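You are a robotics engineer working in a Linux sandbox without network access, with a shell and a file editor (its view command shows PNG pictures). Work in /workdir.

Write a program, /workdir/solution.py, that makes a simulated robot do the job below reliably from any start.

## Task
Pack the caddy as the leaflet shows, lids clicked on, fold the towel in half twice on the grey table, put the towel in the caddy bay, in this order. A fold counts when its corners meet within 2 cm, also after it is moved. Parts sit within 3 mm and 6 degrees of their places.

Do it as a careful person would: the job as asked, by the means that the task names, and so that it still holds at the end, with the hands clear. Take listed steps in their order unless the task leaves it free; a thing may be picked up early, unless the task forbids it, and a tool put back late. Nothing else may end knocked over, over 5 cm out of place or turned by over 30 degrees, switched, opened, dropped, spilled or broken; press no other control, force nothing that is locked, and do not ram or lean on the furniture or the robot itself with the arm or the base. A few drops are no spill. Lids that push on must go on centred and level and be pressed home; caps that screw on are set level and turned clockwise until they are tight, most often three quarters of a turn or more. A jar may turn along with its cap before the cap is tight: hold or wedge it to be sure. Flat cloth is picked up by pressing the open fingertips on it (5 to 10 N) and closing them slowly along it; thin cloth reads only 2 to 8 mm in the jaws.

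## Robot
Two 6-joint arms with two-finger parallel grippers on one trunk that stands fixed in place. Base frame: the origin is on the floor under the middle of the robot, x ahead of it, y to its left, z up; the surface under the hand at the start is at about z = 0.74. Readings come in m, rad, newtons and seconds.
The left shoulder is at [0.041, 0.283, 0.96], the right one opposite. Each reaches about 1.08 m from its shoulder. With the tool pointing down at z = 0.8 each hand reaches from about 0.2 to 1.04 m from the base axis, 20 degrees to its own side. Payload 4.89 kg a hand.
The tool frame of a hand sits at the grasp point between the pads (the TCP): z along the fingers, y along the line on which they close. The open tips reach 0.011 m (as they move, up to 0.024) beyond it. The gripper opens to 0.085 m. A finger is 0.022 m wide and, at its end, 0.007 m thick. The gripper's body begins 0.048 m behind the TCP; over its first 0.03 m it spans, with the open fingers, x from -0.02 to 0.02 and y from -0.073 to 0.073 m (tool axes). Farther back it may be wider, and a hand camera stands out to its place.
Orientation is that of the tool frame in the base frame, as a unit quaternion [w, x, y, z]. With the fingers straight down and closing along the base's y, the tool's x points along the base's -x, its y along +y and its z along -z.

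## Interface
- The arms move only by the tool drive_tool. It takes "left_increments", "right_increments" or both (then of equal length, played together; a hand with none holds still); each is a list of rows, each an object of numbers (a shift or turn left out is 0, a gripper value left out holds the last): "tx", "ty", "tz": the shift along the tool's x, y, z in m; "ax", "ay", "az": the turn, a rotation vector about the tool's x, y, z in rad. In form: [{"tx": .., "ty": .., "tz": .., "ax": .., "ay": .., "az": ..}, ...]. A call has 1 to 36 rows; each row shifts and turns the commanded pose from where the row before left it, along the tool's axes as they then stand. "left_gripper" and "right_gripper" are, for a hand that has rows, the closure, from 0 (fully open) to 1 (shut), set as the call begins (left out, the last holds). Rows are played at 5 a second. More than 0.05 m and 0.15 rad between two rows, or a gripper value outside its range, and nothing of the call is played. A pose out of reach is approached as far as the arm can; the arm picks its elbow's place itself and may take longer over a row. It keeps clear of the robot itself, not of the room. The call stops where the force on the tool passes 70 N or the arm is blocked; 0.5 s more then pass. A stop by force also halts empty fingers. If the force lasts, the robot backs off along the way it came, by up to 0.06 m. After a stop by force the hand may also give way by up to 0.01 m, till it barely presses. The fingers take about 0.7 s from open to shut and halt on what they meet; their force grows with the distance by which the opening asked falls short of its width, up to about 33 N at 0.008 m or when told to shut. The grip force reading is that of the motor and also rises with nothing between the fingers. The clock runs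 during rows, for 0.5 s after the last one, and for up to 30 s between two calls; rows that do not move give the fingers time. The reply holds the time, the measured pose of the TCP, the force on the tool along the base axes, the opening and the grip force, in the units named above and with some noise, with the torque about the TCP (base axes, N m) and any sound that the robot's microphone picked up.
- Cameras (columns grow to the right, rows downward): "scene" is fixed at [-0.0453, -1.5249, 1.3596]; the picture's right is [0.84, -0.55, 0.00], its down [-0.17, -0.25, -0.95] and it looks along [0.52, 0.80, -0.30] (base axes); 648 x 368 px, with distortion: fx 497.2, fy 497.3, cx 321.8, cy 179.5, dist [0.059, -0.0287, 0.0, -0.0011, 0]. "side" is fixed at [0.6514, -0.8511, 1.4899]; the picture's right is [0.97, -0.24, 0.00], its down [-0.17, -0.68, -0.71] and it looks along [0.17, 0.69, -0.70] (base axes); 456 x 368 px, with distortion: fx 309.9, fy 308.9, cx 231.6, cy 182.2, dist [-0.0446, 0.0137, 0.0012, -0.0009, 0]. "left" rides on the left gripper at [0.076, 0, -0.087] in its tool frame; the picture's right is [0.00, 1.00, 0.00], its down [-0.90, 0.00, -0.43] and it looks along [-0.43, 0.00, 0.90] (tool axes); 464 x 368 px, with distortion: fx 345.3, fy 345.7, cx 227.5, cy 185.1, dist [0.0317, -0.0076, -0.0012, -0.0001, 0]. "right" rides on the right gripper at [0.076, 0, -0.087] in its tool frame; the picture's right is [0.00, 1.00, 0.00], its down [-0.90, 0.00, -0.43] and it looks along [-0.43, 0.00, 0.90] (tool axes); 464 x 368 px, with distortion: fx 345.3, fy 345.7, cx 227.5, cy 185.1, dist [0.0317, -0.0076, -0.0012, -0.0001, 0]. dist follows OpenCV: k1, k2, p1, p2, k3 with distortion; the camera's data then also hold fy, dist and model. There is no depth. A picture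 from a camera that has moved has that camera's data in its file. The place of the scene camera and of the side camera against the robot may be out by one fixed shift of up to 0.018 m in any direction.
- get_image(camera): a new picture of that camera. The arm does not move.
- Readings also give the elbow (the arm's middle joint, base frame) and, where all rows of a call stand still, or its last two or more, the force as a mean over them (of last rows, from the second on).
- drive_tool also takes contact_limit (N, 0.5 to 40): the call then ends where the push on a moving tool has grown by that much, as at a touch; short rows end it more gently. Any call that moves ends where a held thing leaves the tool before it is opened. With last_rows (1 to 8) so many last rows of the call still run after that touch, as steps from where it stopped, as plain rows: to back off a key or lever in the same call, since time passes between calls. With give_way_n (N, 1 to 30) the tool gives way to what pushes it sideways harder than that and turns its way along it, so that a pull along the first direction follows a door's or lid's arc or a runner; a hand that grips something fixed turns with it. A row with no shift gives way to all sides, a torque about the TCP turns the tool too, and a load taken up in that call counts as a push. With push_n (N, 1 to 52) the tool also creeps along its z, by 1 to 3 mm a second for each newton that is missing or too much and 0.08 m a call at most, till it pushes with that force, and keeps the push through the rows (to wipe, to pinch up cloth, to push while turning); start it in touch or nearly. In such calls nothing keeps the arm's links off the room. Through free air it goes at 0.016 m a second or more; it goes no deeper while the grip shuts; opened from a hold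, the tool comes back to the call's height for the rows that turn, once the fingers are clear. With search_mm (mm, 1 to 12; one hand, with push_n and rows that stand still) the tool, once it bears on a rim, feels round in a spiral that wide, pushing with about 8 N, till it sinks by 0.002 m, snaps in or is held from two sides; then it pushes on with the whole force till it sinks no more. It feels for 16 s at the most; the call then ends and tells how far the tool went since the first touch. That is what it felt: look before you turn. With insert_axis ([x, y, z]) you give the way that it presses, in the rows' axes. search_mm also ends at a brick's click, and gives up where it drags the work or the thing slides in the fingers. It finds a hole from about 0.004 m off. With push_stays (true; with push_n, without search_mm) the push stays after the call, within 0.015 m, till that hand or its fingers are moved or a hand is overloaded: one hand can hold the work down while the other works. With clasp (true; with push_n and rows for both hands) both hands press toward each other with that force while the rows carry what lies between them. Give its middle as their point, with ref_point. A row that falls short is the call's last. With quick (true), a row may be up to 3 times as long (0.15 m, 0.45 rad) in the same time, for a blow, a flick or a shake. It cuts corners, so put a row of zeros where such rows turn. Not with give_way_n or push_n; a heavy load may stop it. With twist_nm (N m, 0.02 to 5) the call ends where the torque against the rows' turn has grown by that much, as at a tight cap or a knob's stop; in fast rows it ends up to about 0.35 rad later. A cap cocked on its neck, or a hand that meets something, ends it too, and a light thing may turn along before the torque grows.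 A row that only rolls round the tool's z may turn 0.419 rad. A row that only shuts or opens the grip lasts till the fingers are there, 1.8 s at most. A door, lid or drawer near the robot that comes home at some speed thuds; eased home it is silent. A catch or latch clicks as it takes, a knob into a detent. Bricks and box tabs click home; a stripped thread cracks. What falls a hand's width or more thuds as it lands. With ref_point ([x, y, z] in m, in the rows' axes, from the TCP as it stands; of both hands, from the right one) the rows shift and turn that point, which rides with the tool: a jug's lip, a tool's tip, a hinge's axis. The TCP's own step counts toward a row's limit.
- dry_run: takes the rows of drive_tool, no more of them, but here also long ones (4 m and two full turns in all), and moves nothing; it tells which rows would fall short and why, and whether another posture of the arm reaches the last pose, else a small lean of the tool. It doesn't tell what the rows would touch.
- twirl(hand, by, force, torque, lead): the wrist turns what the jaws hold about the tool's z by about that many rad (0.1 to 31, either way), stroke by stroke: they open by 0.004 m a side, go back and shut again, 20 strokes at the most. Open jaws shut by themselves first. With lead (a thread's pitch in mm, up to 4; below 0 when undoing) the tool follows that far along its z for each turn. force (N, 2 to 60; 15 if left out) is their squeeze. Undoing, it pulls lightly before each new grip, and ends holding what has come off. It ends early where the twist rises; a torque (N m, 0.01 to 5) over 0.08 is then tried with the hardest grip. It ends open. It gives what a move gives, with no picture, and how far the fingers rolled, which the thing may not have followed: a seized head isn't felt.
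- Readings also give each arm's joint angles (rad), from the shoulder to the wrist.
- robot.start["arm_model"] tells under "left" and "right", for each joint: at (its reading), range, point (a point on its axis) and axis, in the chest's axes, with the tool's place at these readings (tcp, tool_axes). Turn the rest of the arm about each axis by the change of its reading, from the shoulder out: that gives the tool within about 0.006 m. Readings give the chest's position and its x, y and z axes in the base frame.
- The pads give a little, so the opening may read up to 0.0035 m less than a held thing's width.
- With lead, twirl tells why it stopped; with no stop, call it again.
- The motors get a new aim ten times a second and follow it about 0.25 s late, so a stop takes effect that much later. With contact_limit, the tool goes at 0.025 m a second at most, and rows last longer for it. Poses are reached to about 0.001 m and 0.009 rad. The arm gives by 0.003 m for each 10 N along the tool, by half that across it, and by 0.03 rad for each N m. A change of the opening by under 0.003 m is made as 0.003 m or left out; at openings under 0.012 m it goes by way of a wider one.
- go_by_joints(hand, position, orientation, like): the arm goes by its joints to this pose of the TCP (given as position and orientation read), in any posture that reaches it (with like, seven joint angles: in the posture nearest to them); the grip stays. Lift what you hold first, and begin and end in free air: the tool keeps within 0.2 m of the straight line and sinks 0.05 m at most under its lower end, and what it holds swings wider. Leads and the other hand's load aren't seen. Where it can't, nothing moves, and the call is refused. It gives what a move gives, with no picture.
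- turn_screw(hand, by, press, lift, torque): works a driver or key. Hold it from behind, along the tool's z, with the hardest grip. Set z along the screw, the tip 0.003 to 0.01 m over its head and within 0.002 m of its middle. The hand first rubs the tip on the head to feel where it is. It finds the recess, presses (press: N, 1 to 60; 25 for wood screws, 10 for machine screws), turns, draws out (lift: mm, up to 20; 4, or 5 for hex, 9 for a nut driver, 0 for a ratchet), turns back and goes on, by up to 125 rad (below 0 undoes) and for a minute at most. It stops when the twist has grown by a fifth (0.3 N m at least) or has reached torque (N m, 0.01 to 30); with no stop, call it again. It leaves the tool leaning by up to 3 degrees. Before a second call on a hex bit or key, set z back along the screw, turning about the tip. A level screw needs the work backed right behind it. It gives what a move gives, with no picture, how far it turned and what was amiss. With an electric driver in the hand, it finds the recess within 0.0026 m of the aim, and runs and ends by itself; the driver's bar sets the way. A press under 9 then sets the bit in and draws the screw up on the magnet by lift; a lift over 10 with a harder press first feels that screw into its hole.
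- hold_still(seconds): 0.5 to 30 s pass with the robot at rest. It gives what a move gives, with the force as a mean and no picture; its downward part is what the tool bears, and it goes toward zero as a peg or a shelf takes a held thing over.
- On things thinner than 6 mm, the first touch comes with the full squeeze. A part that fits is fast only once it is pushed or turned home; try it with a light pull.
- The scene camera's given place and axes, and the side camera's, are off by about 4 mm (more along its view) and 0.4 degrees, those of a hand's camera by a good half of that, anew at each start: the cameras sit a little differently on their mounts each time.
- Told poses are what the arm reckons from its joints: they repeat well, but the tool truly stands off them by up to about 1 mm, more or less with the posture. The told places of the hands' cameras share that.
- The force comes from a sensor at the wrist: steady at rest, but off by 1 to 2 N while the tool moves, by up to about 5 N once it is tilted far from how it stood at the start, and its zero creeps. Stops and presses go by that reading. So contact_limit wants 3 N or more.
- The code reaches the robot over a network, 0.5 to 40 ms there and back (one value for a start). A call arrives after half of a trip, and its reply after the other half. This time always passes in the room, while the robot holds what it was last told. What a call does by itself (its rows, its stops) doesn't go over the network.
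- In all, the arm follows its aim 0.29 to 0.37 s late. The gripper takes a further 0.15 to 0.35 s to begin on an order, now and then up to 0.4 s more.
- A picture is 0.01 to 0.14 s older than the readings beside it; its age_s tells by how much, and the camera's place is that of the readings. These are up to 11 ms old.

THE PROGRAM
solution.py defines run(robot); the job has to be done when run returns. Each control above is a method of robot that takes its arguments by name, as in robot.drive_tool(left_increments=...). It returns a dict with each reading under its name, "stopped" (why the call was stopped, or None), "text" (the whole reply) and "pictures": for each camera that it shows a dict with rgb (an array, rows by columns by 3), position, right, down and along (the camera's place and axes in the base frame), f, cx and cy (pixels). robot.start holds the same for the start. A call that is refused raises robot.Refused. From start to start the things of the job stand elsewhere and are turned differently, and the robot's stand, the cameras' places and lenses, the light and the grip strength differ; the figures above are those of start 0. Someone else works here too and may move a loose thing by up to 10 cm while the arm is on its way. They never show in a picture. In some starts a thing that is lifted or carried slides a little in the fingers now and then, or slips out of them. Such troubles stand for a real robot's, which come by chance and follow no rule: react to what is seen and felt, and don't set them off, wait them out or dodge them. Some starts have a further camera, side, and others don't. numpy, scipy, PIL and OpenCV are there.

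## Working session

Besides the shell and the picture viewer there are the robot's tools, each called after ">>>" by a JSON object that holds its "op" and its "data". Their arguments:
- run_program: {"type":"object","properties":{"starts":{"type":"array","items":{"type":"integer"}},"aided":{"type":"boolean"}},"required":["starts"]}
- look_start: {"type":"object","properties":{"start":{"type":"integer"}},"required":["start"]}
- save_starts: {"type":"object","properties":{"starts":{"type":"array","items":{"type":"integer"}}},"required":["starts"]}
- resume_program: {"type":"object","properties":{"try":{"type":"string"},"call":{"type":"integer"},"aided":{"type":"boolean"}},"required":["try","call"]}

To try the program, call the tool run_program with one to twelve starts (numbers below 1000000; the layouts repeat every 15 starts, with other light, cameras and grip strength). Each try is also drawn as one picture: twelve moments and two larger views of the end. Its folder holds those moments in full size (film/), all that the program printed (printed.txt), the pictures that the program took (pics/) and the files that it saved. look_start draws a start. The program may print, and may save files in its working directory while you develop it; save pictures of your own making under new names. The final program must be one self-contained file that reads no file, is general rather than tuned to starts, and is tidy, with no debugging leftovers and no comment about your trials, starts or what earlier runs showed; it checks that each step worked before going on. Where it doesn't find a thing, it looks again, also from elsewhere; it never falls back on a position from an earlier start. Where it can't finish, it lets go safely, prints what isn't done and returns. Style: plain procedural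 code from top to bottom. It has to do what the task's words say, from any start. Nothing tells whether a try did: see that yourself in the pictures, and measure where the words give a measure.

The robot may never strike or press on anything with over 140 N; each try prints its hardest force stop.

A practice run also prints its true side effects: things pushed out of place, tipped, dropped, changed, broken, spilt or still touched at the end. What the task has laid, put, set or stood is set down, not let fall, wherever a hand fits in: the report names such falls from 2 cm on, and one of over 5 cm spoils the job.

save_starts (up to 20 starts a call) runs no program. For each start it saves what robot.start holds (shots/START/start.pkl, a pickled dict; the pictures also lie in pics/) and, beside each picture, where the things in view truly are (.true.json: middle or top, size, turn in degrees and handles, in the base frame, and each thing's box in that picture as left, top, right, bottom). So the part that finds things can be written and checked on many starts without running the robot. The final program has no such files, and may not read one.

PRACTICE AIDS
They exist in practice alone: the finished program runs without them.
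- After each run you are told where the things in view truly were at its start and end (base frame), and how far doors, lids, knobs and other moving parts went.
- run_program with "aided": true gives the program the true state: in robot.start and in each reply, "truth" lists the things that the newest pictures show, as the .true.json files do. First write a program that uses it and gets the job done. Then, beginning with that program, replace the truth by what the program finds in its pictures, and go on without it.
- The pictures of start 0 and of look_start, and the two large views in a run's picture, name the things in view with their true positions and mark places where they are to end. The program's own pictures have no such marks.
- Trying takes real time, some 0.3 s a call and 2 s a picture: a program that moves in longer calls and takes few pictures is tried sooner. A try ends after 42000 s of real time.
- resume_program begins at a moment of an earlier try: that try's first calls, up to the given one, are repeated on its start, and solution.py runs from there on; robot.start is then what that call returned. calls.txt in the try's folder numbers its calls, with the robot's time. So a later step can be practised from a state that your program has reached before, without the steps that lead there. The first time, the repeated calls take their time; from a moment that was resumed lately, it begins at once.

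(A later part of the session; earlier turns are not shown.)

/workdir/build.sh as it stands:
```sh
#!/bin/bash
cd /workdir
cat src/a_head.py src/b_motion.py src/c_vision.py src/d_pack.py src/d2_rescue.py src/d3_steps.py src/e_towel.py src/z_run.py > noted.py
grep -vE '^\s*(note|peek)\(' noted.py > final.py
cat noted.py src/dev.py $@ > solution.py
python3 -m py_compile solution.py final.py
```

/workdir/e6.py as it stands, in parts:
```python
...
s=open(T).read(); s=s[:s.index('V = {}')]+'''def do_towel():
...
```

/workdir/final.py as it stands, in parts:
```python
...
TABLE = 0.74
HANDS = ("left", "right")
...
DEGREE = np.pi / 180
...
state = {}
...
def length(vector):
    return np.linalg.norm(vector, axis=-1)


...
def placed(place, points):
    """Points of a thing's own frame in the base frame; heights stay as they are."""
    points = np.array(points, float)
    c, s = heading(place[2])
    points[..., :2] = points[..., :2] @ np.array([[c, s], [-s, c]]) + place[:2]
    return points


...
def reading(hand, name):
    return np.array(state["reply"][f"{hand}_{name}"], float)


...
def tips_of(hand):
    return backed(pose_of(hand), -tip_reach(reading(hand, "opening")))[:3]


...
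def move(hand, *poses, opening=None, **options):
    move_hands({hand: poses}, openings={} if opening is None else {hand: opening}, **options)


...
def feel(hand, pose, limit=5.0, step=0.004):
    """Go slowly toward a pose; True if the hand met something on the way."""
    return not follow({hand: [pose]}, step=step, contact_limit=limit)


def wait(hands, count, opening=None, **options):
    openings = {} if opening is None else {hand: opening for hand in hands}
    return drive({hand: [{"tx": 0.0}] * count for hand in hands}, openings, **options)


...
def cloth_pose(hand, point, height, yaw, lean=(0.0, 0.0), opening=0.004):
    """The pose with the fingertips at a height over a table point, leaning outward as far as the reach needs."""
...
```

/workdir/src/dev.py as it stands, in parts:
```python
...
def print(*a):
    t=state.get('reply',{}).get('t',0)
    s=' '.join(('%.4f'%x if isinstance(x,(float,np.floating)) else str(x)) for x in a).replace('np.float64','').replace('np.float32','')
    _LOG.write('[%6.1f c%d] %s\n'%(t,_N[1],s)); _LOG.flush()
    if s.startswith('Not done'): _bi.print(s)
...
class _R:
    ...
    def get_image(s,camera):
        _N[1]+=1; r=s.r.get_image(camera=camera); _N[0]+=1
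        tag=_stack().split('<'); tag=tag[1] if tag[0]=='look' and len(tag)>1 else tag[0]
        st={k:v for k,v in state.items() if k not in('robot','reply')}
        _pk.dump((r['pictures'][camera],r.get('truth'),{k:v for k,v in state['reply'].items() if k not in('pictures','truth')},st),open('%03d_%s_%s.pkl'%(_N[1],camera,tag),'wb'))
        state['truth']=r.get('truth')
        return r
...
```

View /workdir/v/curl.png

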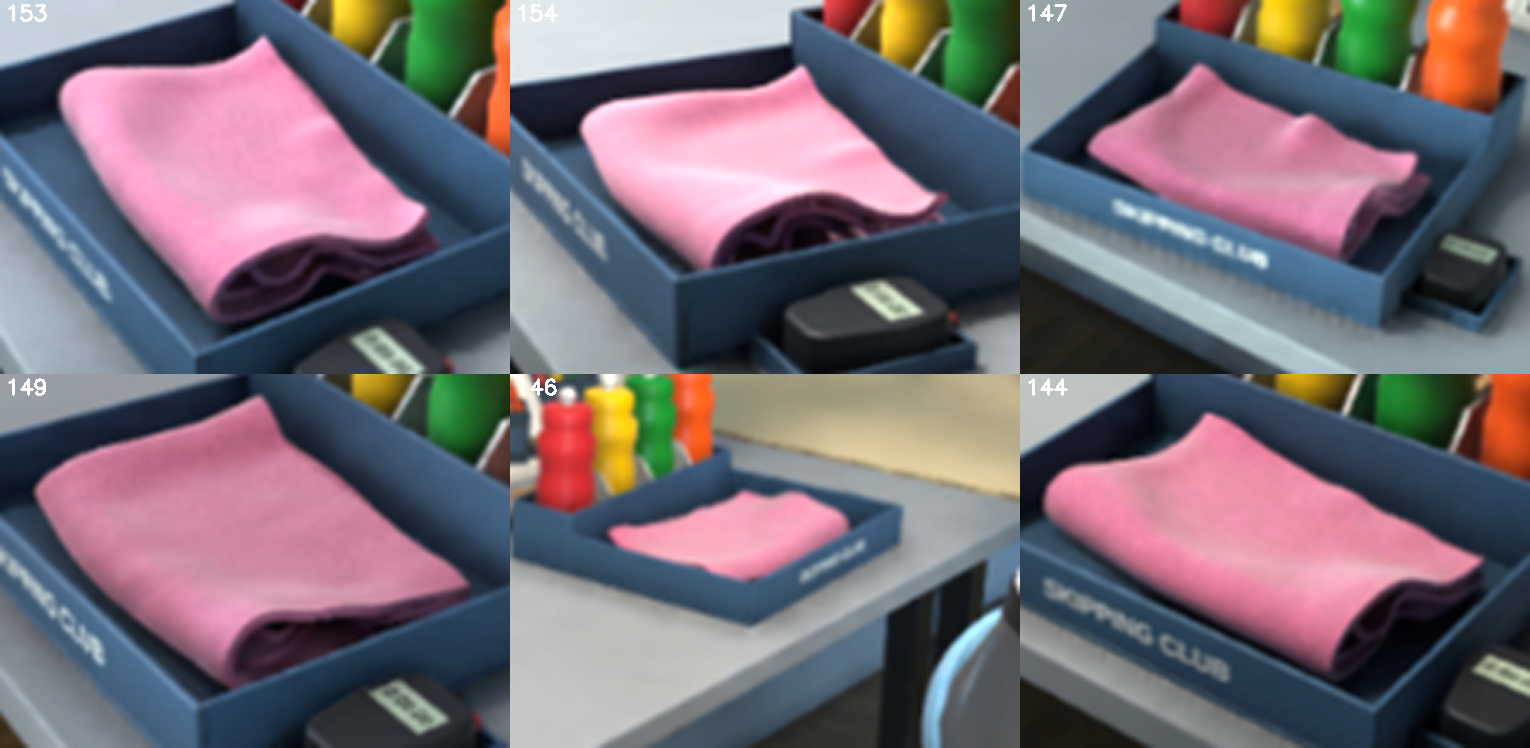

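```bash
cd /workdir; awk '{printf "%s:%s%s ", $1,$2,($4=="get_image"?"i":"")}' runs/033_start152/calls.txt; echo
cat > src/x13.py <<'E'
def _run(robot):
    state.clear()
    state.update(robot=robot, reply=robot.start, heard="", white={}, mount={hand: np.zeros(6) for hand in HANDS},
                 racked=[], failed=[], filled=[], fallen={}, loose={}, stowed=set(), mouth={}, towel=[], held=None, pinching=set())
    def tr(tag):
        r=robot.r.get_image(camera='scene'); cv2.imwrite('t_%s.png'%tag,r['pictures']['scene']['rgb'][:,:,::-1])
        t=[x for x in r['truth'] if x['name']=='towel'][0]; c=np.array(t['own_corners'])
        print(tag,np.round(1000*(c-[0,0,TABLE])).astype(int).tolist(),'3d',round(1000*length(c[:,None]-c).max()),'top',t['top_z'])
        b=[x for x in r['truth'] if x['name']=='caddy bay'][0]
        state['caddy']=np.array([*b['top'][:2],(b['yaw']+90)*DEGREE])
        return c
    c=tr('start'); a=state['caddy'][2]
    tip=c[np.argmax(c[:,2])]
    for tag,ins,push,n in (('p8',0.010,8,3),('p25',0.008,25,25)):
        spot=tip[:2]+placed((0,0,a),(-ins,ins))
        move('right',cloth_pose('right',spot,0.2,a-np.pi/2),cloth_pose('right',spot,0.055,a-np.pi/2),opening=0.0,rest=1)
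        feel('right',cloth_pose('right',spot,0.004,a-np.pi/2),5.0)
        wait(['right'],n,push_n=push); print('tips',tips_of('right'),reading('right','force')); tr(tag+'on')
        move('right',cloth_pose('right',spot,0.12,a-np.pi/2),step=0.01,rest=5); tr(tag+'off')
    wait(['right'],15); tr('later')
E
./build.sh src/x13.py
```

```text
1:2.3 2:3.8 3:3.8i 4:7.5 5:7.5i 6:11.0 7:11.1i 8:14.6 9:14.6i 10:16.5 11:16.6i 12:20.1 13:20.1i 14:22.1 15:22.1i 16:23.8 17:23.9i 18:25.2 19:25.2i 20:29.5 21:29.5i 22:33.7 23:33.8i 24:36.7 25:37.8 26:38.8 27:39.9 28:41.4 29:43.1 30:45.0 31:46.1 32:48.6 33:48.6i 34:52.4 35:52.5i 36:52.8i 37:56.5 38:56.6i 39:61.4 40:61.4i 41:64.7 42:64.7i 43:67.3 44:67.4i 45:72.2 46:72.2i 47:74.5 48:74.6i 49:77.5 50:77.5i 51:80.4 52:80.5i 53:82.8 54:82.8i 55:92.8 56:93.7 57:95.9 58:96.8 59:97.7 60:101.6 61:101.6i 62:105.4 63:105.5i 64:107.6 65:107.7i 66:110.0 67:110.0i 68:113.1 69:113.2i 70:116.1 71:116.1i 72:118.4 73:118.4i 74:124.5 75:125.3 76:127.7 77:128.5 78:129.4 79:133.7 80:133.8i 81:137.6 82:137.6i 83:139.7 84:139.8i 85:142.1 86:142.1i 87:145.0 88:145.1i 89:148.0 90:148.0i 91:150.3 92:150.3i 93:160.6 94:161.5 95:163.7 96:164.6 97:165.5 98:169.6 99:169.6i 100:173.4 101:173.4i 102:175.6 103:175.6i 104:177.9 105:178.0i 106:180.9 107:180.9i 108:183.8 109:183.8i 110:186.2 111:186.2i 112:192.2 113:193.1 114:195.5 115:196.4 116:197.2 117:201.7 118:201.8i 119:202.8 
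```

>>> {"op": "resume_program", "data": {"try": "033_start153", "call": 428, "aided": true}}

```text
start 153: the program ran to its end; ended at 814 s after 15 calls; force stops 0; side effects: none; picture: runs/034_start153/film.png
truly, at the start (base frame, m): training caddy middle [0.77, -0.474, 0.77], turned -87.0 degrees; caddy divider middle [0.965, -0.374, 0.782], turned -90.0 degrees; caddy divider middle [0.965, -0.41, 0.782], turned -90.0 degrees; caddy divider middle [0.965, -0.446, 0.782], turned -90.0 degrees; black stopwatch middle [0.973, -0.536, 0.75], turned 9.0 degrees; sports bottle middle [0.858, -0.229, 0.81], turned 112.0 degrees; sports bottle middle [1.034, 0.133, 0.81], turned 106.0 degrees; sports bottle middle [0.951, -0.066, 0.81], turned -102.0 degrees; sports bottle middle [0.956, -0.201, 0.81], turned -54.0 degrees; bottle lid middle [0.831, -0.035, 0.757], turned -54.0 degrees; bottle lid middle [0.725, -0.146, 0.757], turned -106.0 degrees; bottle lid middle [0.737, -0.227, 0.757], turned -169.0 degrees; bottle lid middle [0.691, -0.051, 0.757], turned -165.0 degrees; towel middle [0.816, 0.234, 0.756], its own corners [[0.887, 0.331, 0.744], [0.895, 0.172, 0.743], [0.808, 0.181, 0.785], [0.65, 0.316, 0.743]], 40% lying open; grey table top [0.945, -0.175, 0.74], turned -90.0 degrees; caddy bay top [0.735, -0.448, 0.744], turned -87.0 degrees
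truly, at the end (base frame, m): training caddy middle [0.77, -0.473, 0.77], turned -88.0 degrees; caddy divider middle [0.861, -0.374, 0.782], turned -88.0 degrees; caddy divider middle [0.864, -0.441, 0.782], turned -88.0 degrees; caddy divider middle [0.866, -0.509, 0.782], turned -88.0 degrees; black stopwatch middle [0.716, -0.611, 0.754], turned -87.0 degrees; sports bottle middle [0.86, -0.338, 0.814], turned 110.0 degrees; sports bottle middle [0.862, -0.408, 0.814], turned 77.0 degrees; sports bottle middle [0.866, -0.475, 0.814], turned -113.0 degrees; sports bottle middle [0.867, -0.544, 0.814], turned -56.0 degrees; bottle lid middle [0.86, -0.338, 0.889], turned -70.0 degrees; bottle lid middle [0.862, -0.408, 0.889], turned -148.0 degrees; bottle lid middle [0.866, -0.475, 0.889], turned -172.0 degrees; bottle lid middle [0.867, -0.544, 0.889], turned -164.0 degrees; towel middle [0.747, -0.443, 0.758], its own corners [[0.798, -0.554, 0.76], [0.799, -0.547, 0.753], [0.8, -0.546, 0.747], [0.796, -0.547, 0.776]], 26% lying open; caddy bay top [0.735, -0.447, 0.744], turned -88.0 degrees; caddy leaflet middle [1.146, -0.484, 0.873], turned -89.0 degrees
```

```bash
cd /workdir; cp final.py solution.py; cat runs/034*/log.txt | cut -c1-220 | tail -20
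```

```text
[ 783.4 c0] start [[798, -554, 20], [798, -547, 13], [800, -546, 7], [796, -546, 36]] 3d 29 top 0.7820
[ 791.8 c3] tips [ 0.7862 -0.5354  0.7792] [-1.8 -0.5  5.2]
[ 791.8 c3] p8on [[798, -554, 20], [799, -547, 13], [800, -546, 7], [796, -546, 36]] 3d 29 top 0.7820
[ 796.3 c4] p8off [[798, -554, 20], [799, -547, 13], [800, -546, 7], [796, -546, 36]] 3d 29 top 0.7820
[ 806.0 c7] tips [ 0.7884 -0.5387  0.7522] [-4.1  0.2 24.7]
[ 806.0 c7] p25on [[798, -554, 9], [799, -547, 7], [800, -546, 5], [799, -549, 11]] 3d 9 top 0.7790
[ 809.9 c8] p25off [[798, -554, 20], [799, -547, 13], [800, -546, 7], [796, -547, 36]] 3d 29 top 0.7800
[ 813.7 c9] later [[798, -554, 20], [799, -547, 13], [800, -546, 7], [796, -547, 36]] 3d 29 top 0.7800
[ 813.7 c9] wall 91.7390
```

```bash
cd /workdir; for s in 120 121 123 126; do echo == $s; grep -h "PEEK" runs/025_start$s/log.txt | grep -v "hang2\|under\|opened" | sed 's/ d \[.*open/ open/' | cut -c1-170; done
```

```text
== 120
[  29.8 c25] PEEK survey [[889, 351, 3], [908, 199, 3], [805, 199, 56], [671, 371, 3]] open 0.4200 top 56 tips []
[  43.7 c35] PEEK pinched [[889, 351, 3], [908, 199, 3], [802, 201, 59], [700, 350, 3]] open 0.4100 top 59 tips [[701, 349, 1]]
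[  57.9 c41] PEEK trailed [[722, 105, 3], [774, -67, 17], [601, 292, 3], [823, 399, 41]] open 0.6500 top 56 tips [[822, 399, 40]]
[  71.3 c52] PEEK pinched [[722, 106, 3], [768, -38, 40], [601, 292, 3], [823, 399, 41]] open 0.6400 top 56 tips [[821, 398, 40], [783, -29, 15]]
[  80.5 c57] PEEK draped [[663, -15, 3], [842, -99, 40], [620, 216, 3], [856, 311, 14]] open 0.5600 top 40 tips [[854, 312, 12], [854, -90, 13]]
[ 101.6 c72] PEEK pinched [[659, -2, 3], [850, -119, 3], [661, 211, 3], [856, 313, 21]] open 0.5600 top 39 tips [[855, 312, 20], [662, 211, 2]]
[ 112.6 c77] PEEK draped [[580, 166, -1], [573, -110, -7], [955, -94, 37], [945, 128, 13]] open 0.8900 top 51 tips [[946, 126, 11], [955, -93, 36]]
[ 123.4 c85] PEEK survey [[580, 166, -1], [573, -110, -7], [971, -111, 29], [957, 142, 17]] open 0.9100 top 46 tips []
[ 127.7 c88] PEEK hem [[580, 166, -1], [573, -110, -7], [971, -111, 29], [957, 142, 17]] open 0.9100 top 46 tips []
[ 146.7 c97] PEEK hem [[575, 165, -3], [575, -113, -5], [972, -110, 28], [957, 142, 17]] open 0.9300 top 46 tips []
[ 159.0 c106] PEEK clasped [[583, 157, 30], [579, -108, 31], [972, -110, 28], [957, 142, 17]] open 0.9100 top 46 tips [[601, 130, 23], [597, -81, 23]]
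[ 170.2 c115] PEEK survey [[576, 162, -2], [574, -112, -6], [972, -110, 28], [957, 142, 17]] open 0.9200 top 46 tips []
[ 193.8 c128] PEEK pinched [[682, 157, 3], [577, -76, 3], [972, -110, 28], [957, 142, 17]] open 0.8200 top 46 tips [[680, 154, 3]]
[ 208.2 c134] PEEK trailed [[828, 400, 40], [784, 255, 3], [690, -49, 9], [762, 165, 3]] open 0.6300 top 53 tips [[823, 399, 41]]
[ 222.4 c144] PEEK pinched [[827, 400, 40], [784, 255, 3], [702, -16, 11], [763, 165, 3]] open 0.6100 top 53 tips [[822, 399, 41], [702, -13, 2]]
[ 231.6 c149] PEEK draped [[860, 309, 11], [622, 216, 6], [856, -89, 23], [654, -3, 3]] open 0.5800 top 28 tips [[854, 312, 12], [855, -88, 13]]
[ 254.4 c164] PEEK pinched [[860, 312, 19], [662, 205, 11], [867, -107, 8], [653, 2, 3]] open 0.5700 top 32 tips [[855, 312, 20], [661, 207, 2]]
[ 264.6 c169] PEEK draped [[948, 130, 14], [954, -96, 46], [587, -158, 1], [573, 115, -15]] open 0.9100 top 51 tips [[947, 126, 15], [955, -93, 37]]
[ 276.4 c177] PEEK survey [[933, 144, 8], [974, -101, 41], [587, -158, 1], [574, 115, -16]] open 0.9100 top 45 tips []
[ 296.9 c187] PEEK survey [[933, 144, 8], [975, -101, 41], [616, -143, 3], [576, 82, -4]] open 0.8300 top 44 tips []
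[ 313.2 c197] PEEK pinched [[933, 144, 8], [975, -101, 41], [646, -122, 3], [575, 84, -5]] open 0.8300 top 44 tips [[648, -123, 2]]
[ 328.3 c203] PEEK trailed [[745, -33, 8], [819, 30, 3], [823, 402, 42], [734, 268, 9]] open 0.4500 top 53 tips [[818, 401, 43]]
[ 343.0 c213] PEEK pinched [[741, 1, 16], [819, 31, 3], [823, 402, 42], [734, 268, 9]] open 0.4400 top 53 tips [[818, 401, 43], [738, 4, 2]]
[ 352.0 c218] PEEK draped [[856, -92, 26], [671, 6, 15], [858, 311, 12], [644, 224, 11]] open 0.5200 top 33 tips [[854, 312, 12], [854, -92, 12]]
[ 380.6 c236] PEEK pinched [[841, -133, 3], [701, 20, 17], [871, 349, 6], [633, 223, 11]] open 0.6100 top 23 tips [[705, 18, 2]]
[ 393.8 c242] PEEK trailed [[683, 207, 8], [824, 399, 56], [768, 140, 3], [778, -78, 3]] open 0.7300 top 56 tips [[822, 400, 41]]
[ 407.1 c252] PEEK pinched [[683, 207, 8], [824, 399, 56], [768, 141, 3], [785, -42, 2]] open 0.7100 top 56 tips [[821, 400, 40], [786, -40, 1]]
[ 415.9 c257] PEEK draped [[624, 204, 3], [856, 310, 26], [656, -5, 6], [855, -91, 14]] open 0.5400 top 31 tips [[854, 311, 11], [854, -90, 14]]
[ 438.0 c272] PEEK pinched [[666, 200, 3], [857, 317, 34], [655, 1, 7], [859, -106, 3]] open 0.5400 top 34 tips [[854, 312, 20], [666, 199, 2]]
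[ 448.9 c277] PEEK draped [[956, -96, 37], [946, 129, 29], [571, 145, -14], [571, -126, 4]] open 0.9100 top 46 tips [[947, 127, 13], [956, -97, 36]]
[ 459.9 c285] PEEK survey [[977, -115, 18], [973, 136, 17], [572, 145, -15], [571, -126, 4]] open 0.9400 top 31 tips []
== 121
[  32.9 c25] PEEK survey [[873, 335, 6], [881, 179, 3], [746, 131, 22], [642, 351, 3]] open 0.4200 top 59 tips []
[  48.5 c35] PEEK pinched [[873, 335, 6], [881, 179, 3], [746, 131, 22], [670, 326, 2]] open 0.4100 top 59 tips [[672, 326, 2]]
[  63.0 c41] PEEK trailed [[659, 97, 3], [700, -45, 11], [711, 289, 3], [823, 400, 40]] open 0.4400 top 67 tips [[823, 398, 39]]
[  77.6 c51] PEEK pinched [[658, 100, 3], [707, -10, 16], [711, 290, 3], [823, 400, 40]] open 0.4300 top 64 tips [[823, 398, 39], [712, -8, 2]]
[  86.6 c56] PEEK draped [[654, -4, 3], [853, -92, 27], [624, 213, 3], [857, 312, 13]] open 0.5600 top 32 tips [[856, 311, 12], [856, -90, 12]]
[ 107.8 c71] PEEK pinched [[654, 11, 3], [859, -109, 20], [668, 207, 2], [856, 313, 20]] open 0.5600 top 35 tips [[856, 311, 20], [669, 207, 2]]
[ 118.5 c76] PEEK draped [[574, 154, -4], [586, -124, 0], [961, -88, 12], [946, 127, 12]] open 0.9100 top 37 tips [[948, 126, 11], [962, -88, 12]]
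[ 129.8 c83] PEEK hem [[574, 154, -5], [586, -124, 0], [957, -107, 27], [984, 142, 16]] open 0.9400 top 39 tips []
[ 147.9 c92] PEEK hem [[573, 155, -11], [579, -121, -11], [949, -110, 26], [981, 145, 16]] open 0.9400 top 40 tips []
[ 160.4 c101] PEEK clasped [[576, 151, 32], [578, -117, 27], [949, -110, 26], [981, 145, 16]] open 0.9300 top 40 tips [[599, 123, 23], [601, -90, 23]]
[ 171.9 c110] PEEK survey [[573, 154, -11], [580, -121, -10], [949, -110, 26], [981, 145, 16]] open 0.9400 top 40 tips []
[ 194.9 c123] PEEK pinched [[659, 132, 3], [584, -82, -2], [950, -110, 26], [982, 144, 16]] open 0.8200 top 40 tips [[660, 131, 3]]
[ 208.7 c129] PEEK trailed [[822, 400, 40], [829, 280, 3], [695, -53, 9], [749, 153, 3]] open 0.6000 top 50 tips [[822, 399, 39]]
[ 223.1 c139] PEEK pinched [[822, 400, 40], [829, 280, 3], [711, -22, 10], [749, 153, 3]] open 0.5700 top 50 tips [[822, 399, 40], [713, -20, 2]]
[ 232.1 c144] PEEK draped [[857, 312, 11], [621, 207, 3], [856, -89, 21], [650, 5, 3]] open 0.5700 top 35 tips [[856, 311, 12], [856, -90, 12]]
[ 253.3 c159] PEEK pinched [[856, 313, 19], [662, 201, 3], [864, -101, 5], [646, 12, 3]] open 0.5700 top 38 tips [[856, 312, 20], [663, 202, 3]]
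[ 263.7 c164] PEEK draped [[948, 128, 12], [961, -89, 13], [580, -126, -9], [576, 147, -10]] open 0.9100 top 37 tips [[948, 126, 14], [962, -88, 13]]
[ 275.2 c171] PEEK hem [[986, 141, 7], [972, -94, 18], [580, -126, -9], [576, 147, -10]] open 0.9400 top 39 tips []
[ 287.9 c180] PEEK clasped [[986, 141, 7], [972, -94, 18], [579, -122, 24], [578, 142, 30]] open 0.9400 top 39 tips [[597, 117, 23], [598, -94, 23]]
[ 299.0 c185] PEEK draped [[584, 159, -4], [584, -112, -5], [953, -113, 46], [962, 149, 54]] open 0.9000 top 55 tips [[965, 122, 34], [963, -83, 33]]
[ 303.4 c189] PEEK back [[585, 159, -5], [585, -111, -9], [592, -109, 64], [596, 149, 69]] open 0.4900 top 73 tips [[610, 123, 52], [610, -82, 57]]
[ 306.0 c191] PEEK over [[585, 159, -5], [585, -111, -8], [594, -108, 33], [590, 152, 37]] open 0.5000 top 37 tips [[611, 126, 29], [613, -79, 29]]
[ 317.6 c200] PEEK survey [[584, 160, -5], [585, -112, -9], [580, -112, 0], [578, 154, 1]] open 0.5000 top 32 tips []
[ 333.7 c211] PEEK pinched [[584, 160, -5], [584, -112, -8], [580, -112, 0], [578, 154, 1]] open 0.4900 top 24 tips [[755, -85, 5]]
[ 347.5 c217] PEEK trailed [[752, 168, 11], [753, 232, 65], [679, 316, 7], [746, 184, 3]] open 0.3000 top 65 tips [[822, 401, 43]]
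[ 369.6 c231] PEEK pinched [[750, 199, 27], [750, 228, 58], [673, 313, 7], [744, 204, 8]] open 0.3100 top 58 tips [[746, 207, 10]]
[ 383.8 c237] PEEK trailed [[823, 400, 62], [852, 360, 2], [825, -37, 22], [792, 22, 22]] open 0.4700 top 62 tips [[821, 400, 41]]
[ 398.4 c247] PEEK pinched [[823, 400, 62], [852, 360, 2], [831, 1, 19], [792, 23, 21]] open 0.4600 top 62 tips [[821, 400, 41], [819, 1, 2]]
[ 407.6 c252] PEEK draped [[858, 310, 33], [716, 257, 3], [864, -84, 30], [623, 9, 3]] open 0.5500 top 34 tips [[857, 311, 13], [855, -90, 12]]
[ 434.6 c270] PEEK pinched [[814, 374, 7], [721, 261, 3], [864, -107, 3], [657, 18, 2]] open 0.6300 top 37 tips [[658, 18, 2]]
[ 447.9 c276] PEEK trailed [[815, 186, 2], [763, -54, 14], [700, 311, 3], [821, 399, 38]] open 0.6600 top 53 tips [[822, 397, 38]]
[ 462.4 c286] PEEK pinched [[815, 187, 2], [762, -19, 17], [700, 311, 3], [821, 399, 38]] open 0.6500 top 53 tips [[822, 397, 38], [764, -15, 2]]
[ 472.4 c291] PEEK draped [[649, 3, 3], [853, -90, 27], [626, 211, 3], [855, 312, 10]] open 0.5500 top 29 tips [[856, 311, 10], [855, -88, 12]]
[ 495.7 c306] PEEK pinched [[644, 18, 3], [867, -97, 29], [671, 205, 2], [854, 312, 20]] open 0.5600 top 38 tips [[855, 311, 21], [672, 205, 2]]
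[ 506.2 c311] PEEK draped [[575, 155, -10], [580, -121, -14], [960, -89, 11], [945, 126, 10]] open 0.9200 top 46 tips [[946, 127, 11], [961, -89, 12]]
[ 518.5 c318] PEEK hem [[576, 155, -12], [581, -121, -15], [982, -100, 11], [981, 141, 17]] open 0.9500 top 41 tips []
[ 532.1 c327] PEEK clasped [[577, 150, 29], [576, -115, 29], [982, -100, 11], [981, 141, 17]] open 0.9500 top 41 tips [[595, 122, 23], [595, -88, 23]]
[ 543.2 c332] PEEK draped [[962, 152, 51], [958, -114, 51], [585, -117, -8], [581, 151, -3]] open 0.9400 top 56 tips [[964, 123, 33], [963, -86, 33]]
[ 547.6 c336] PEEK back [[596, 150, 70], [597, -110, 70], [585, -117, -8], [581, 151, -3]] open 0.5200 top 71 tips [[611, 122, 53], [611, -83, 54]]
[ 550.3 c338] PEEK over [[590, 150, 37], [590, -111, 35], [585, -117, -8], [581, 151, -3]] open 0.5200 top 37 tips [[611, 122, 29], [612, -83, 28]]
[ 558.9 c344] PEEK fold1 [[580, 154, 4], [581, -114, 0], [585, -117, -8], [582, 154, -6]] open 0.5200 top 14 tips []
[ 573.9 c353] PEEK clasped [[593, 150, 33], [580, -112, 0], [584, -116, -8], [590, 147, 29]] open 0.5100 top 33 tips [[611, 123, 23]]
[ 589.0 c364] PEEK pinched [[593, 150, 33], [580, -112, 0], [584, -116, -8], [590, 147, 29]] open 0.4800 top 33 tips [[611, 123, 23], [765, 119, 5]]
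[ 597.8 c367] PEEK over [[587, -99, 39], [581, -114, 0], [585, -117, -8], [594, -101, 52]] open 0.2500 top 52 tips [[606, -77, 33], [765, -88, 22]]
[ 602.4 c371] PEEK far let go [[587, -99, 39], [581, -114, 0], [585, -117, -8], [594, -104, 49]] open 0.2600 top 49 tips [[606, -77, 33]]
[ 610.9 c377] PEEK fold2 [[578, -106, 14], [580, -114, 1], [585, -117, -8], [584, -114, 29]] open 0.2600 top 41 tips []
[ 628.4 c385] PEEK clasped [[579, -111, 34], [585, -113, 26], [590, -117, 20], [585, -116, 42]] open 0.2500 top 46 tips [[608, -90, 23]]
[ 640.1 c388] PEEK in bay [[779, -511, 62], [782, -512, 51], [786, -511, 42], [783, -507, 64]] open 0.2500 top 64 tips [[759, -490, 39]]
[ 647.2 c393] PEEK end [[781, -524, 20], [783, -524, 11], [787, -521, 7], [777, -518, 38]] open 0.2600 top 44 tips []
== 123
[  30.3 c25] PEEK survey [[888, 330, 4], [895, 172, 3], [808, 181, 45], [650, 316, 3]] open 0.4000 top 53 tips []
[  44.6 c35] PEEK pinched [[888, 330, 4], [895, 172, 3], [807, 181, 45], [683, 299, 2]] open 0.3900 top 53 tips [[683, 296, 2]]
[  58.3 c41] PEEK trailed [[731, 180, 3], [783, -65, 17], [600, 294, 3], [827, 400, 40]] open 0.7100 top 51 tips [[822, 399, 39]]
[  72.7 c52] PEEK pinched [[731, 181, 3], [788, -28, 3], [600, 294, 3], [827, 399, 40]] open 0.7000 top 51 tips [[822, 398, 39], [795, -27, 3]]
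[  81.7 c57] PEEK draped [[655, -4, 3], [851, -94, 12], [621, 219, 3], [861, 308, 12]] open 0.5700 top 28 tips [[855, 310, 12], [855, -90, 12]]
[ 102.3 c72] PEEK pinched [[653, 11, 3], [846, -118, 3], [664, 212, 3], [860, 311, 21]] open 0.5700 top 31 tips [[855, 310, 21], [666, 212, 3]]
[ 112.3 c77] PEEK draped [[575, 162, -6], [579, -114, 3], [960, -89, 12], [948, 131, 13]] open 0.9000 top 44 tips [[947, 128, 12], [962, -90, 13]]
[ 123.6 c84] PEEK hem [[575, 162, -6], [579, -114, 3], [971, -108, 20], [984, 140, 16]] open 0.9400 top 44 tips []
[ 135.6 c93] PEEK clasped [[580, 156, 30], [589, -112, 32], [970, -108, 21], [984, 140, 16]] open 0.9300 top 44 tips [[599, 128, 24], [605, -81, 23]]
[ 146.7 c102] PEEK survey [[576, 160, -6], [580, -114, 4], [970, -108, 21], [984, 140, 16]] open 0.9400 top 44 tips []
[ 169.4 c115] PEEK pinched [[662, 144, 2], [584, -83, 7], [970, -108, 21], [986, 138, 16]] open 0.8500 top 44 tips [[660, 141, 2]]
[ 182.3 c121] PEEK trailed [[825, 401, 40], [728, 226, 12], [820, -37, 15], [738, 200, 3]] open 0.4000 top 50 tips [[820, 400, 41]]
[ 196.5 c132] PEEK pinched [[825, 401, 40], [728, 226, 12], [830, -16, 15], [738, 200, 3]] open 0.3900 top 50 tips [[820, 400, 41], [809, -10, 5]]
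[ 206.3 c137] PEEK draped [[860, 309, 12], [636, 181, 8], [875, -72, 19], [629, 7, 3]] open 0.5800 top 35 tips [[855, 311, 13], [855, -89, 13]]
[ 227.9 c152] PEEK pinched [[859, 311, 19], [675, 179, 9], [875, -86, 9], [629, 15, 3]] open 0.5700 top 29 tips [[855, 311, 20], [679, 179, 2]]
[ 238.2 c157] PEEK draped [[949, 131, 13], [958, -88, 18], [583, -124, -12], [576, 151, -15]] open 0.9100 top 40 tips [[948, 127, 14], [960, -88, 12]]
[ 249.8 c164] PEEK hem [[936, 152, 17], [973, -104, 27], [583, -124, -13], [577, 151, -16]] open 0.9100 top 37 tips []
[ 262.2 c170] PEEK hem [[938, 151, 15], [973, -104, 27], [582, -120, -11], [579, 156, -7]] open 0.9100 top 36 tips []
[ 274.2 c179] PEEK clasped [[938, 151, 15], [973, -104, 27], [581, -113, 21], [581, 152, 29]] open 0.9000 top 36 tips [[601, 125, 23], [601, -85, 23]]
[ 285.0 c184] PEEK draped [[585, 159, -8], [579, -113, -1], [954, -113, 49], [959, 153, 52]] open 0.9300 top 54 tips [[962, 124, 33], [963, -82, 35]]
[ 289.3 c188] PEEK back [[584, 159, -8], [579, -113, -1], [594, -113, 64], [597, 150, 68]] open 0.5000 top 68 tips [[611, 122, 52], [610, -83, 54]]
[ 291.7 c190] PEEK over [[584, 159, -8], [579, -113, 0], [589, -108, 26], [585, 153, 36]] open 0.5000 top 37 tips [[606, 125, 29], [610, -81, 28]]
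[ 302.8 c199] PEEK survey [[584, 160, -8], [579, -113, 0], [587, -119, 6], [579, 153, 1]] open 0.5100 top 31 tips []
[ 318.9 c210] PEEK pinched [[584, 160, -8], [579, -113, 0], [587, -119, 6], [579, 153, 1]] open 0.5000 top 24 tips [[753, -89, 4]]
[ 331.6 c216] PEEK trailed [[759, 175, 4], [668, 304, 6], [672, 356, 8], [751, 205, 4]] open 0.3800 top 64 tips [[819, 403, 43]]
[ 350.9 c230] PEEK pinched [[763, 179, 4], [666, 302, 5], [672, 357, 7], [753, 207, 3]] open 0.4000 top 40 tips [[789, 194, 9]]
[ 364.6 c236] PEEK trailed [[746, 389, 53], [779, 312, 3], [662, 40, 15], [789, 22, 5]] open 0.4200 top 66 tips [[822, 401, 41]]
[ 385.7 c250] PEEK pinched [[746, 408, 18], [779, 312, 3], [662, 77, 4], [789, 22, 4]] open 0.4400 top 37 tips [[663, 78, 4]]
[ 398.9 c256] PEEK trailed [[671, -55, 3], [800, 95, 7], [825, 397, 40], [747, 227, 3]] open 0.4400 top 50 tips [[825, 398, 39]]
[ 411.0 c266] PEEK pinched [[672, -17, 3], [800, 96, 6], [824, 397, 40], [747, 227, 3]] open 0.4200 top 50 tips [[825, 397, 40], [674, -16, 2]]
[ 419.9 c271] PEEK draped [[855, -89, 14], [617, 5, 7], [855, 312, 13], [679, 150, 16]] open 0.5700 top 30 tips [[855, 312, 13], [855, -89, 14]]
[ 447.8 c289] PEEK pinched [[864, -107, 3], [650, 19, 7], [860, 317, 11], [679, 150, 16]] open 0.5600 top 33 tips [[652, 19, 2]]
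[ 461.1 c295] PEEK trailed [[704, 282, 3], [826, 399, 45], [768, 156, 3], [794, -69, 3]] open 0.6600 top 57 tips [[823, 398, 39]]
[ 474.3 c305] PEEK pinched [[704, 282, 3], [826, 399, 45], [769, 157, 3], [805, -34, 2]] open 0.6500 top 57 tips [[823, 398, 39], [806, -33, 2]]
[ 483.2 c310] PEEK draped [[626, 213, 3], [860, 312, 19], [660, -6, 3], [858, -89, 15]] open 0.5600 top 31 tips [[856, 313, 13], [856, -90, 14]]
[ 503.1 c325] PEEK pinched [[668, 204, 2], [859, 316, 25], [658, 4, 3], [867, -98, 3]] open 0.5500 top 37 tips [[855, 313, 20], [669, 205, 2]]
[ 513.3 c330] PEEK draped [[960, -87, 12], [946, 132, 16], [576, 155, -17], [572, -117, 3]] open 0.9200 top 29 tips [[946, 129, 11], [961, -87, 12]]
[ 524.7 c337] PEEK hem [[980, -102, 14], [979, 141, 13], [577, 155, -18], [572, -117, 1]] open 0.9400 top 25 tips []
[ 544.6 c346] PEEK hem [[981, -101, 13], [983, 139, 16], [577, 159, -9], [572, -113, 3]] open 0.9400 top 27 tips []
[ 556.7 c355] PEEK clasped [[981, -101, 13], [983, 139, 16], [576, 154, 22], [582, -110, 36]] open 0.9400 top 36 tips [[597, 126, 24], [597, -84, 23]]
[ 567.5 c360] PEEK draped [[585, -115, -9], [581, 158, -5], [957, 154, 50], [971, -107, 51]] open 0.9400 top 55 tips [[963, 123, 33], [964, -82, 34]]
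[ 571.8 c364] PEEK back [[585, -115, -9], [581, 158, -5], [591, 151, 64], [605, -108, 74]] open 0.5100 top 74 tips [[610, 123, 53], [611, -82, 53]]
[ 574.3 c366] PEEK over [[585, -115, -9], [581, 158, -5], [586, 152, 29], [596, -105, 46]] open 0.5100 top 46 tips [[608, 124, 28], [609, -82, 28]]
[ 582.6 c372] PEEK fold1 [[585, -115, -9], [582, 158, -7], [578, 155, 4], [579, -111, 16]] open 0.5100 top 16 tips []
[ 597.2 c381] PEEK clasped [[583, -114, -8], [589, 152, 22], [591, 149, 36], [578, -110, 15]] open 0.5000 top 36 tips [[608, 124, 23]]
[ 612.2 c392] PEEK pinched [[583, -114, -8], [591, 153, 23], [591, 149, 36], [578, -110, 15]] open 0.4800 top 36 tips [[608, 124, 23], [763, 120, 5]]
[ 620.9 c395] PEEK over [[585, -115, -8], [595, -102, 54], [587, -97, 40], [579, -111, 16]] open 0.2400 top 54 tips [[606, -75, 33], [765, -84, 22]]
[ 625.6 c399] PEEK far let go [[584, -115, -7], [595, -104, 53], [586, -97, 39], [580, -111, 15]] open 0.2500 top 53 tips [[606, -75, 33]]
[ 634.1 c405] PEEK fold2 [[584, -115, -8], [585, -118, 24], [578, -105, 15], [579, -112, 12]] open 0.2500 top 41 tips []
[ 651.2 c413] PEEK clasped [[590, -114, 21], [594, -114, 45], [585, -108, 33], [589, -112, 28]] open 0.2500 top 45 tips [[607, -87, 23]]
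[ 663.3 c416] PEEK in bay [[800, -536, 42], [797, -520, 64], [792, -530, 55], [795, -527, 48]] open 0.2400 top 64 tips [[772, -519, 39]]
[ 669.2 c421] PEEK end [[803, -547, 7], [800, -539, 30], [789, -544, 21], [798, -544, 17]] open 0.2500 top 49 tips []
== 126
[  30.2 c25] PEEK survey [[876, 424, 3], [890, 267, 2], [762, 206, 20], [639, 424, 3]] open 0.4300 top 57 tips []
[  44.2 c35] PEEK pinched [[876, 424, 3], [890, 267, 2], [762, 206, 20], [674, 407, 2]] open 0.4200 top 57 tips [[674, 404, 2]]
[  58.4 c41] PEEK trailed [[939, 76, 3], [695, 91, 3], [619, 306, 3], [827, 446, 42]] open 0.8000 top 51 tips [[824, 445, 41]]
[  72.8 c52] PEEK pinched [[937, 76, 3], [687, 104, 5], [619, 306, 3], [827, 446, 42]] open 0.7700 top 51 tips [[824, 445, 41], [759, 69, 7]]
[  81.8 c57] PEEK draped [[737, -8, 3], [784, -93, 3], [615, 275, 3], [858, 355, 14]] open 0.6300 top 50 tips [[855, 356, 13], [855, -42, 19]]
[ 104.5 c72] PEEK pinched [[734, 1, 3], [786, -92, 3], [650, 262, 2], [858, 357, 19]] open 0.6300 top 49 tips [[855, 356, 19], [650, 260, 2]]
[ 114.7 c77] PEEK draped [[581, 216, -2], [574, -61, -1], [961, -41, 24], [946, 176, 12]] open 0.9000 top 52 tips [[946, 174, 11], [961, -43, 24]]
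[ 126.8 c84] PEEK hem [[581, 216, -2], [574, -61, -1], [968, -40, 9], [974, 183, 15]] open 0.9100 top 45 tips []
[ 137.8 c90] PEEK hem [[575, 215, -5], [574, -61, -2], [968, -40, 10], [971, 186, 15]] open 0.9200 top 45 tips []
[ 150.0 c99] PEEK clasped [[582, 209, 28], [580, -52, 32], [968, -40, 9], [971, 186, 15]] open 0.9100 top 44 tips [[602, 180, 24], [599, -30, 24]]
[ 161.2 c108] PEEK survey [[577, 214, -4], [574, -59, -2], [968, -40, 9], [971, 186, 15]] open 0.9200 top 44 tips []
```

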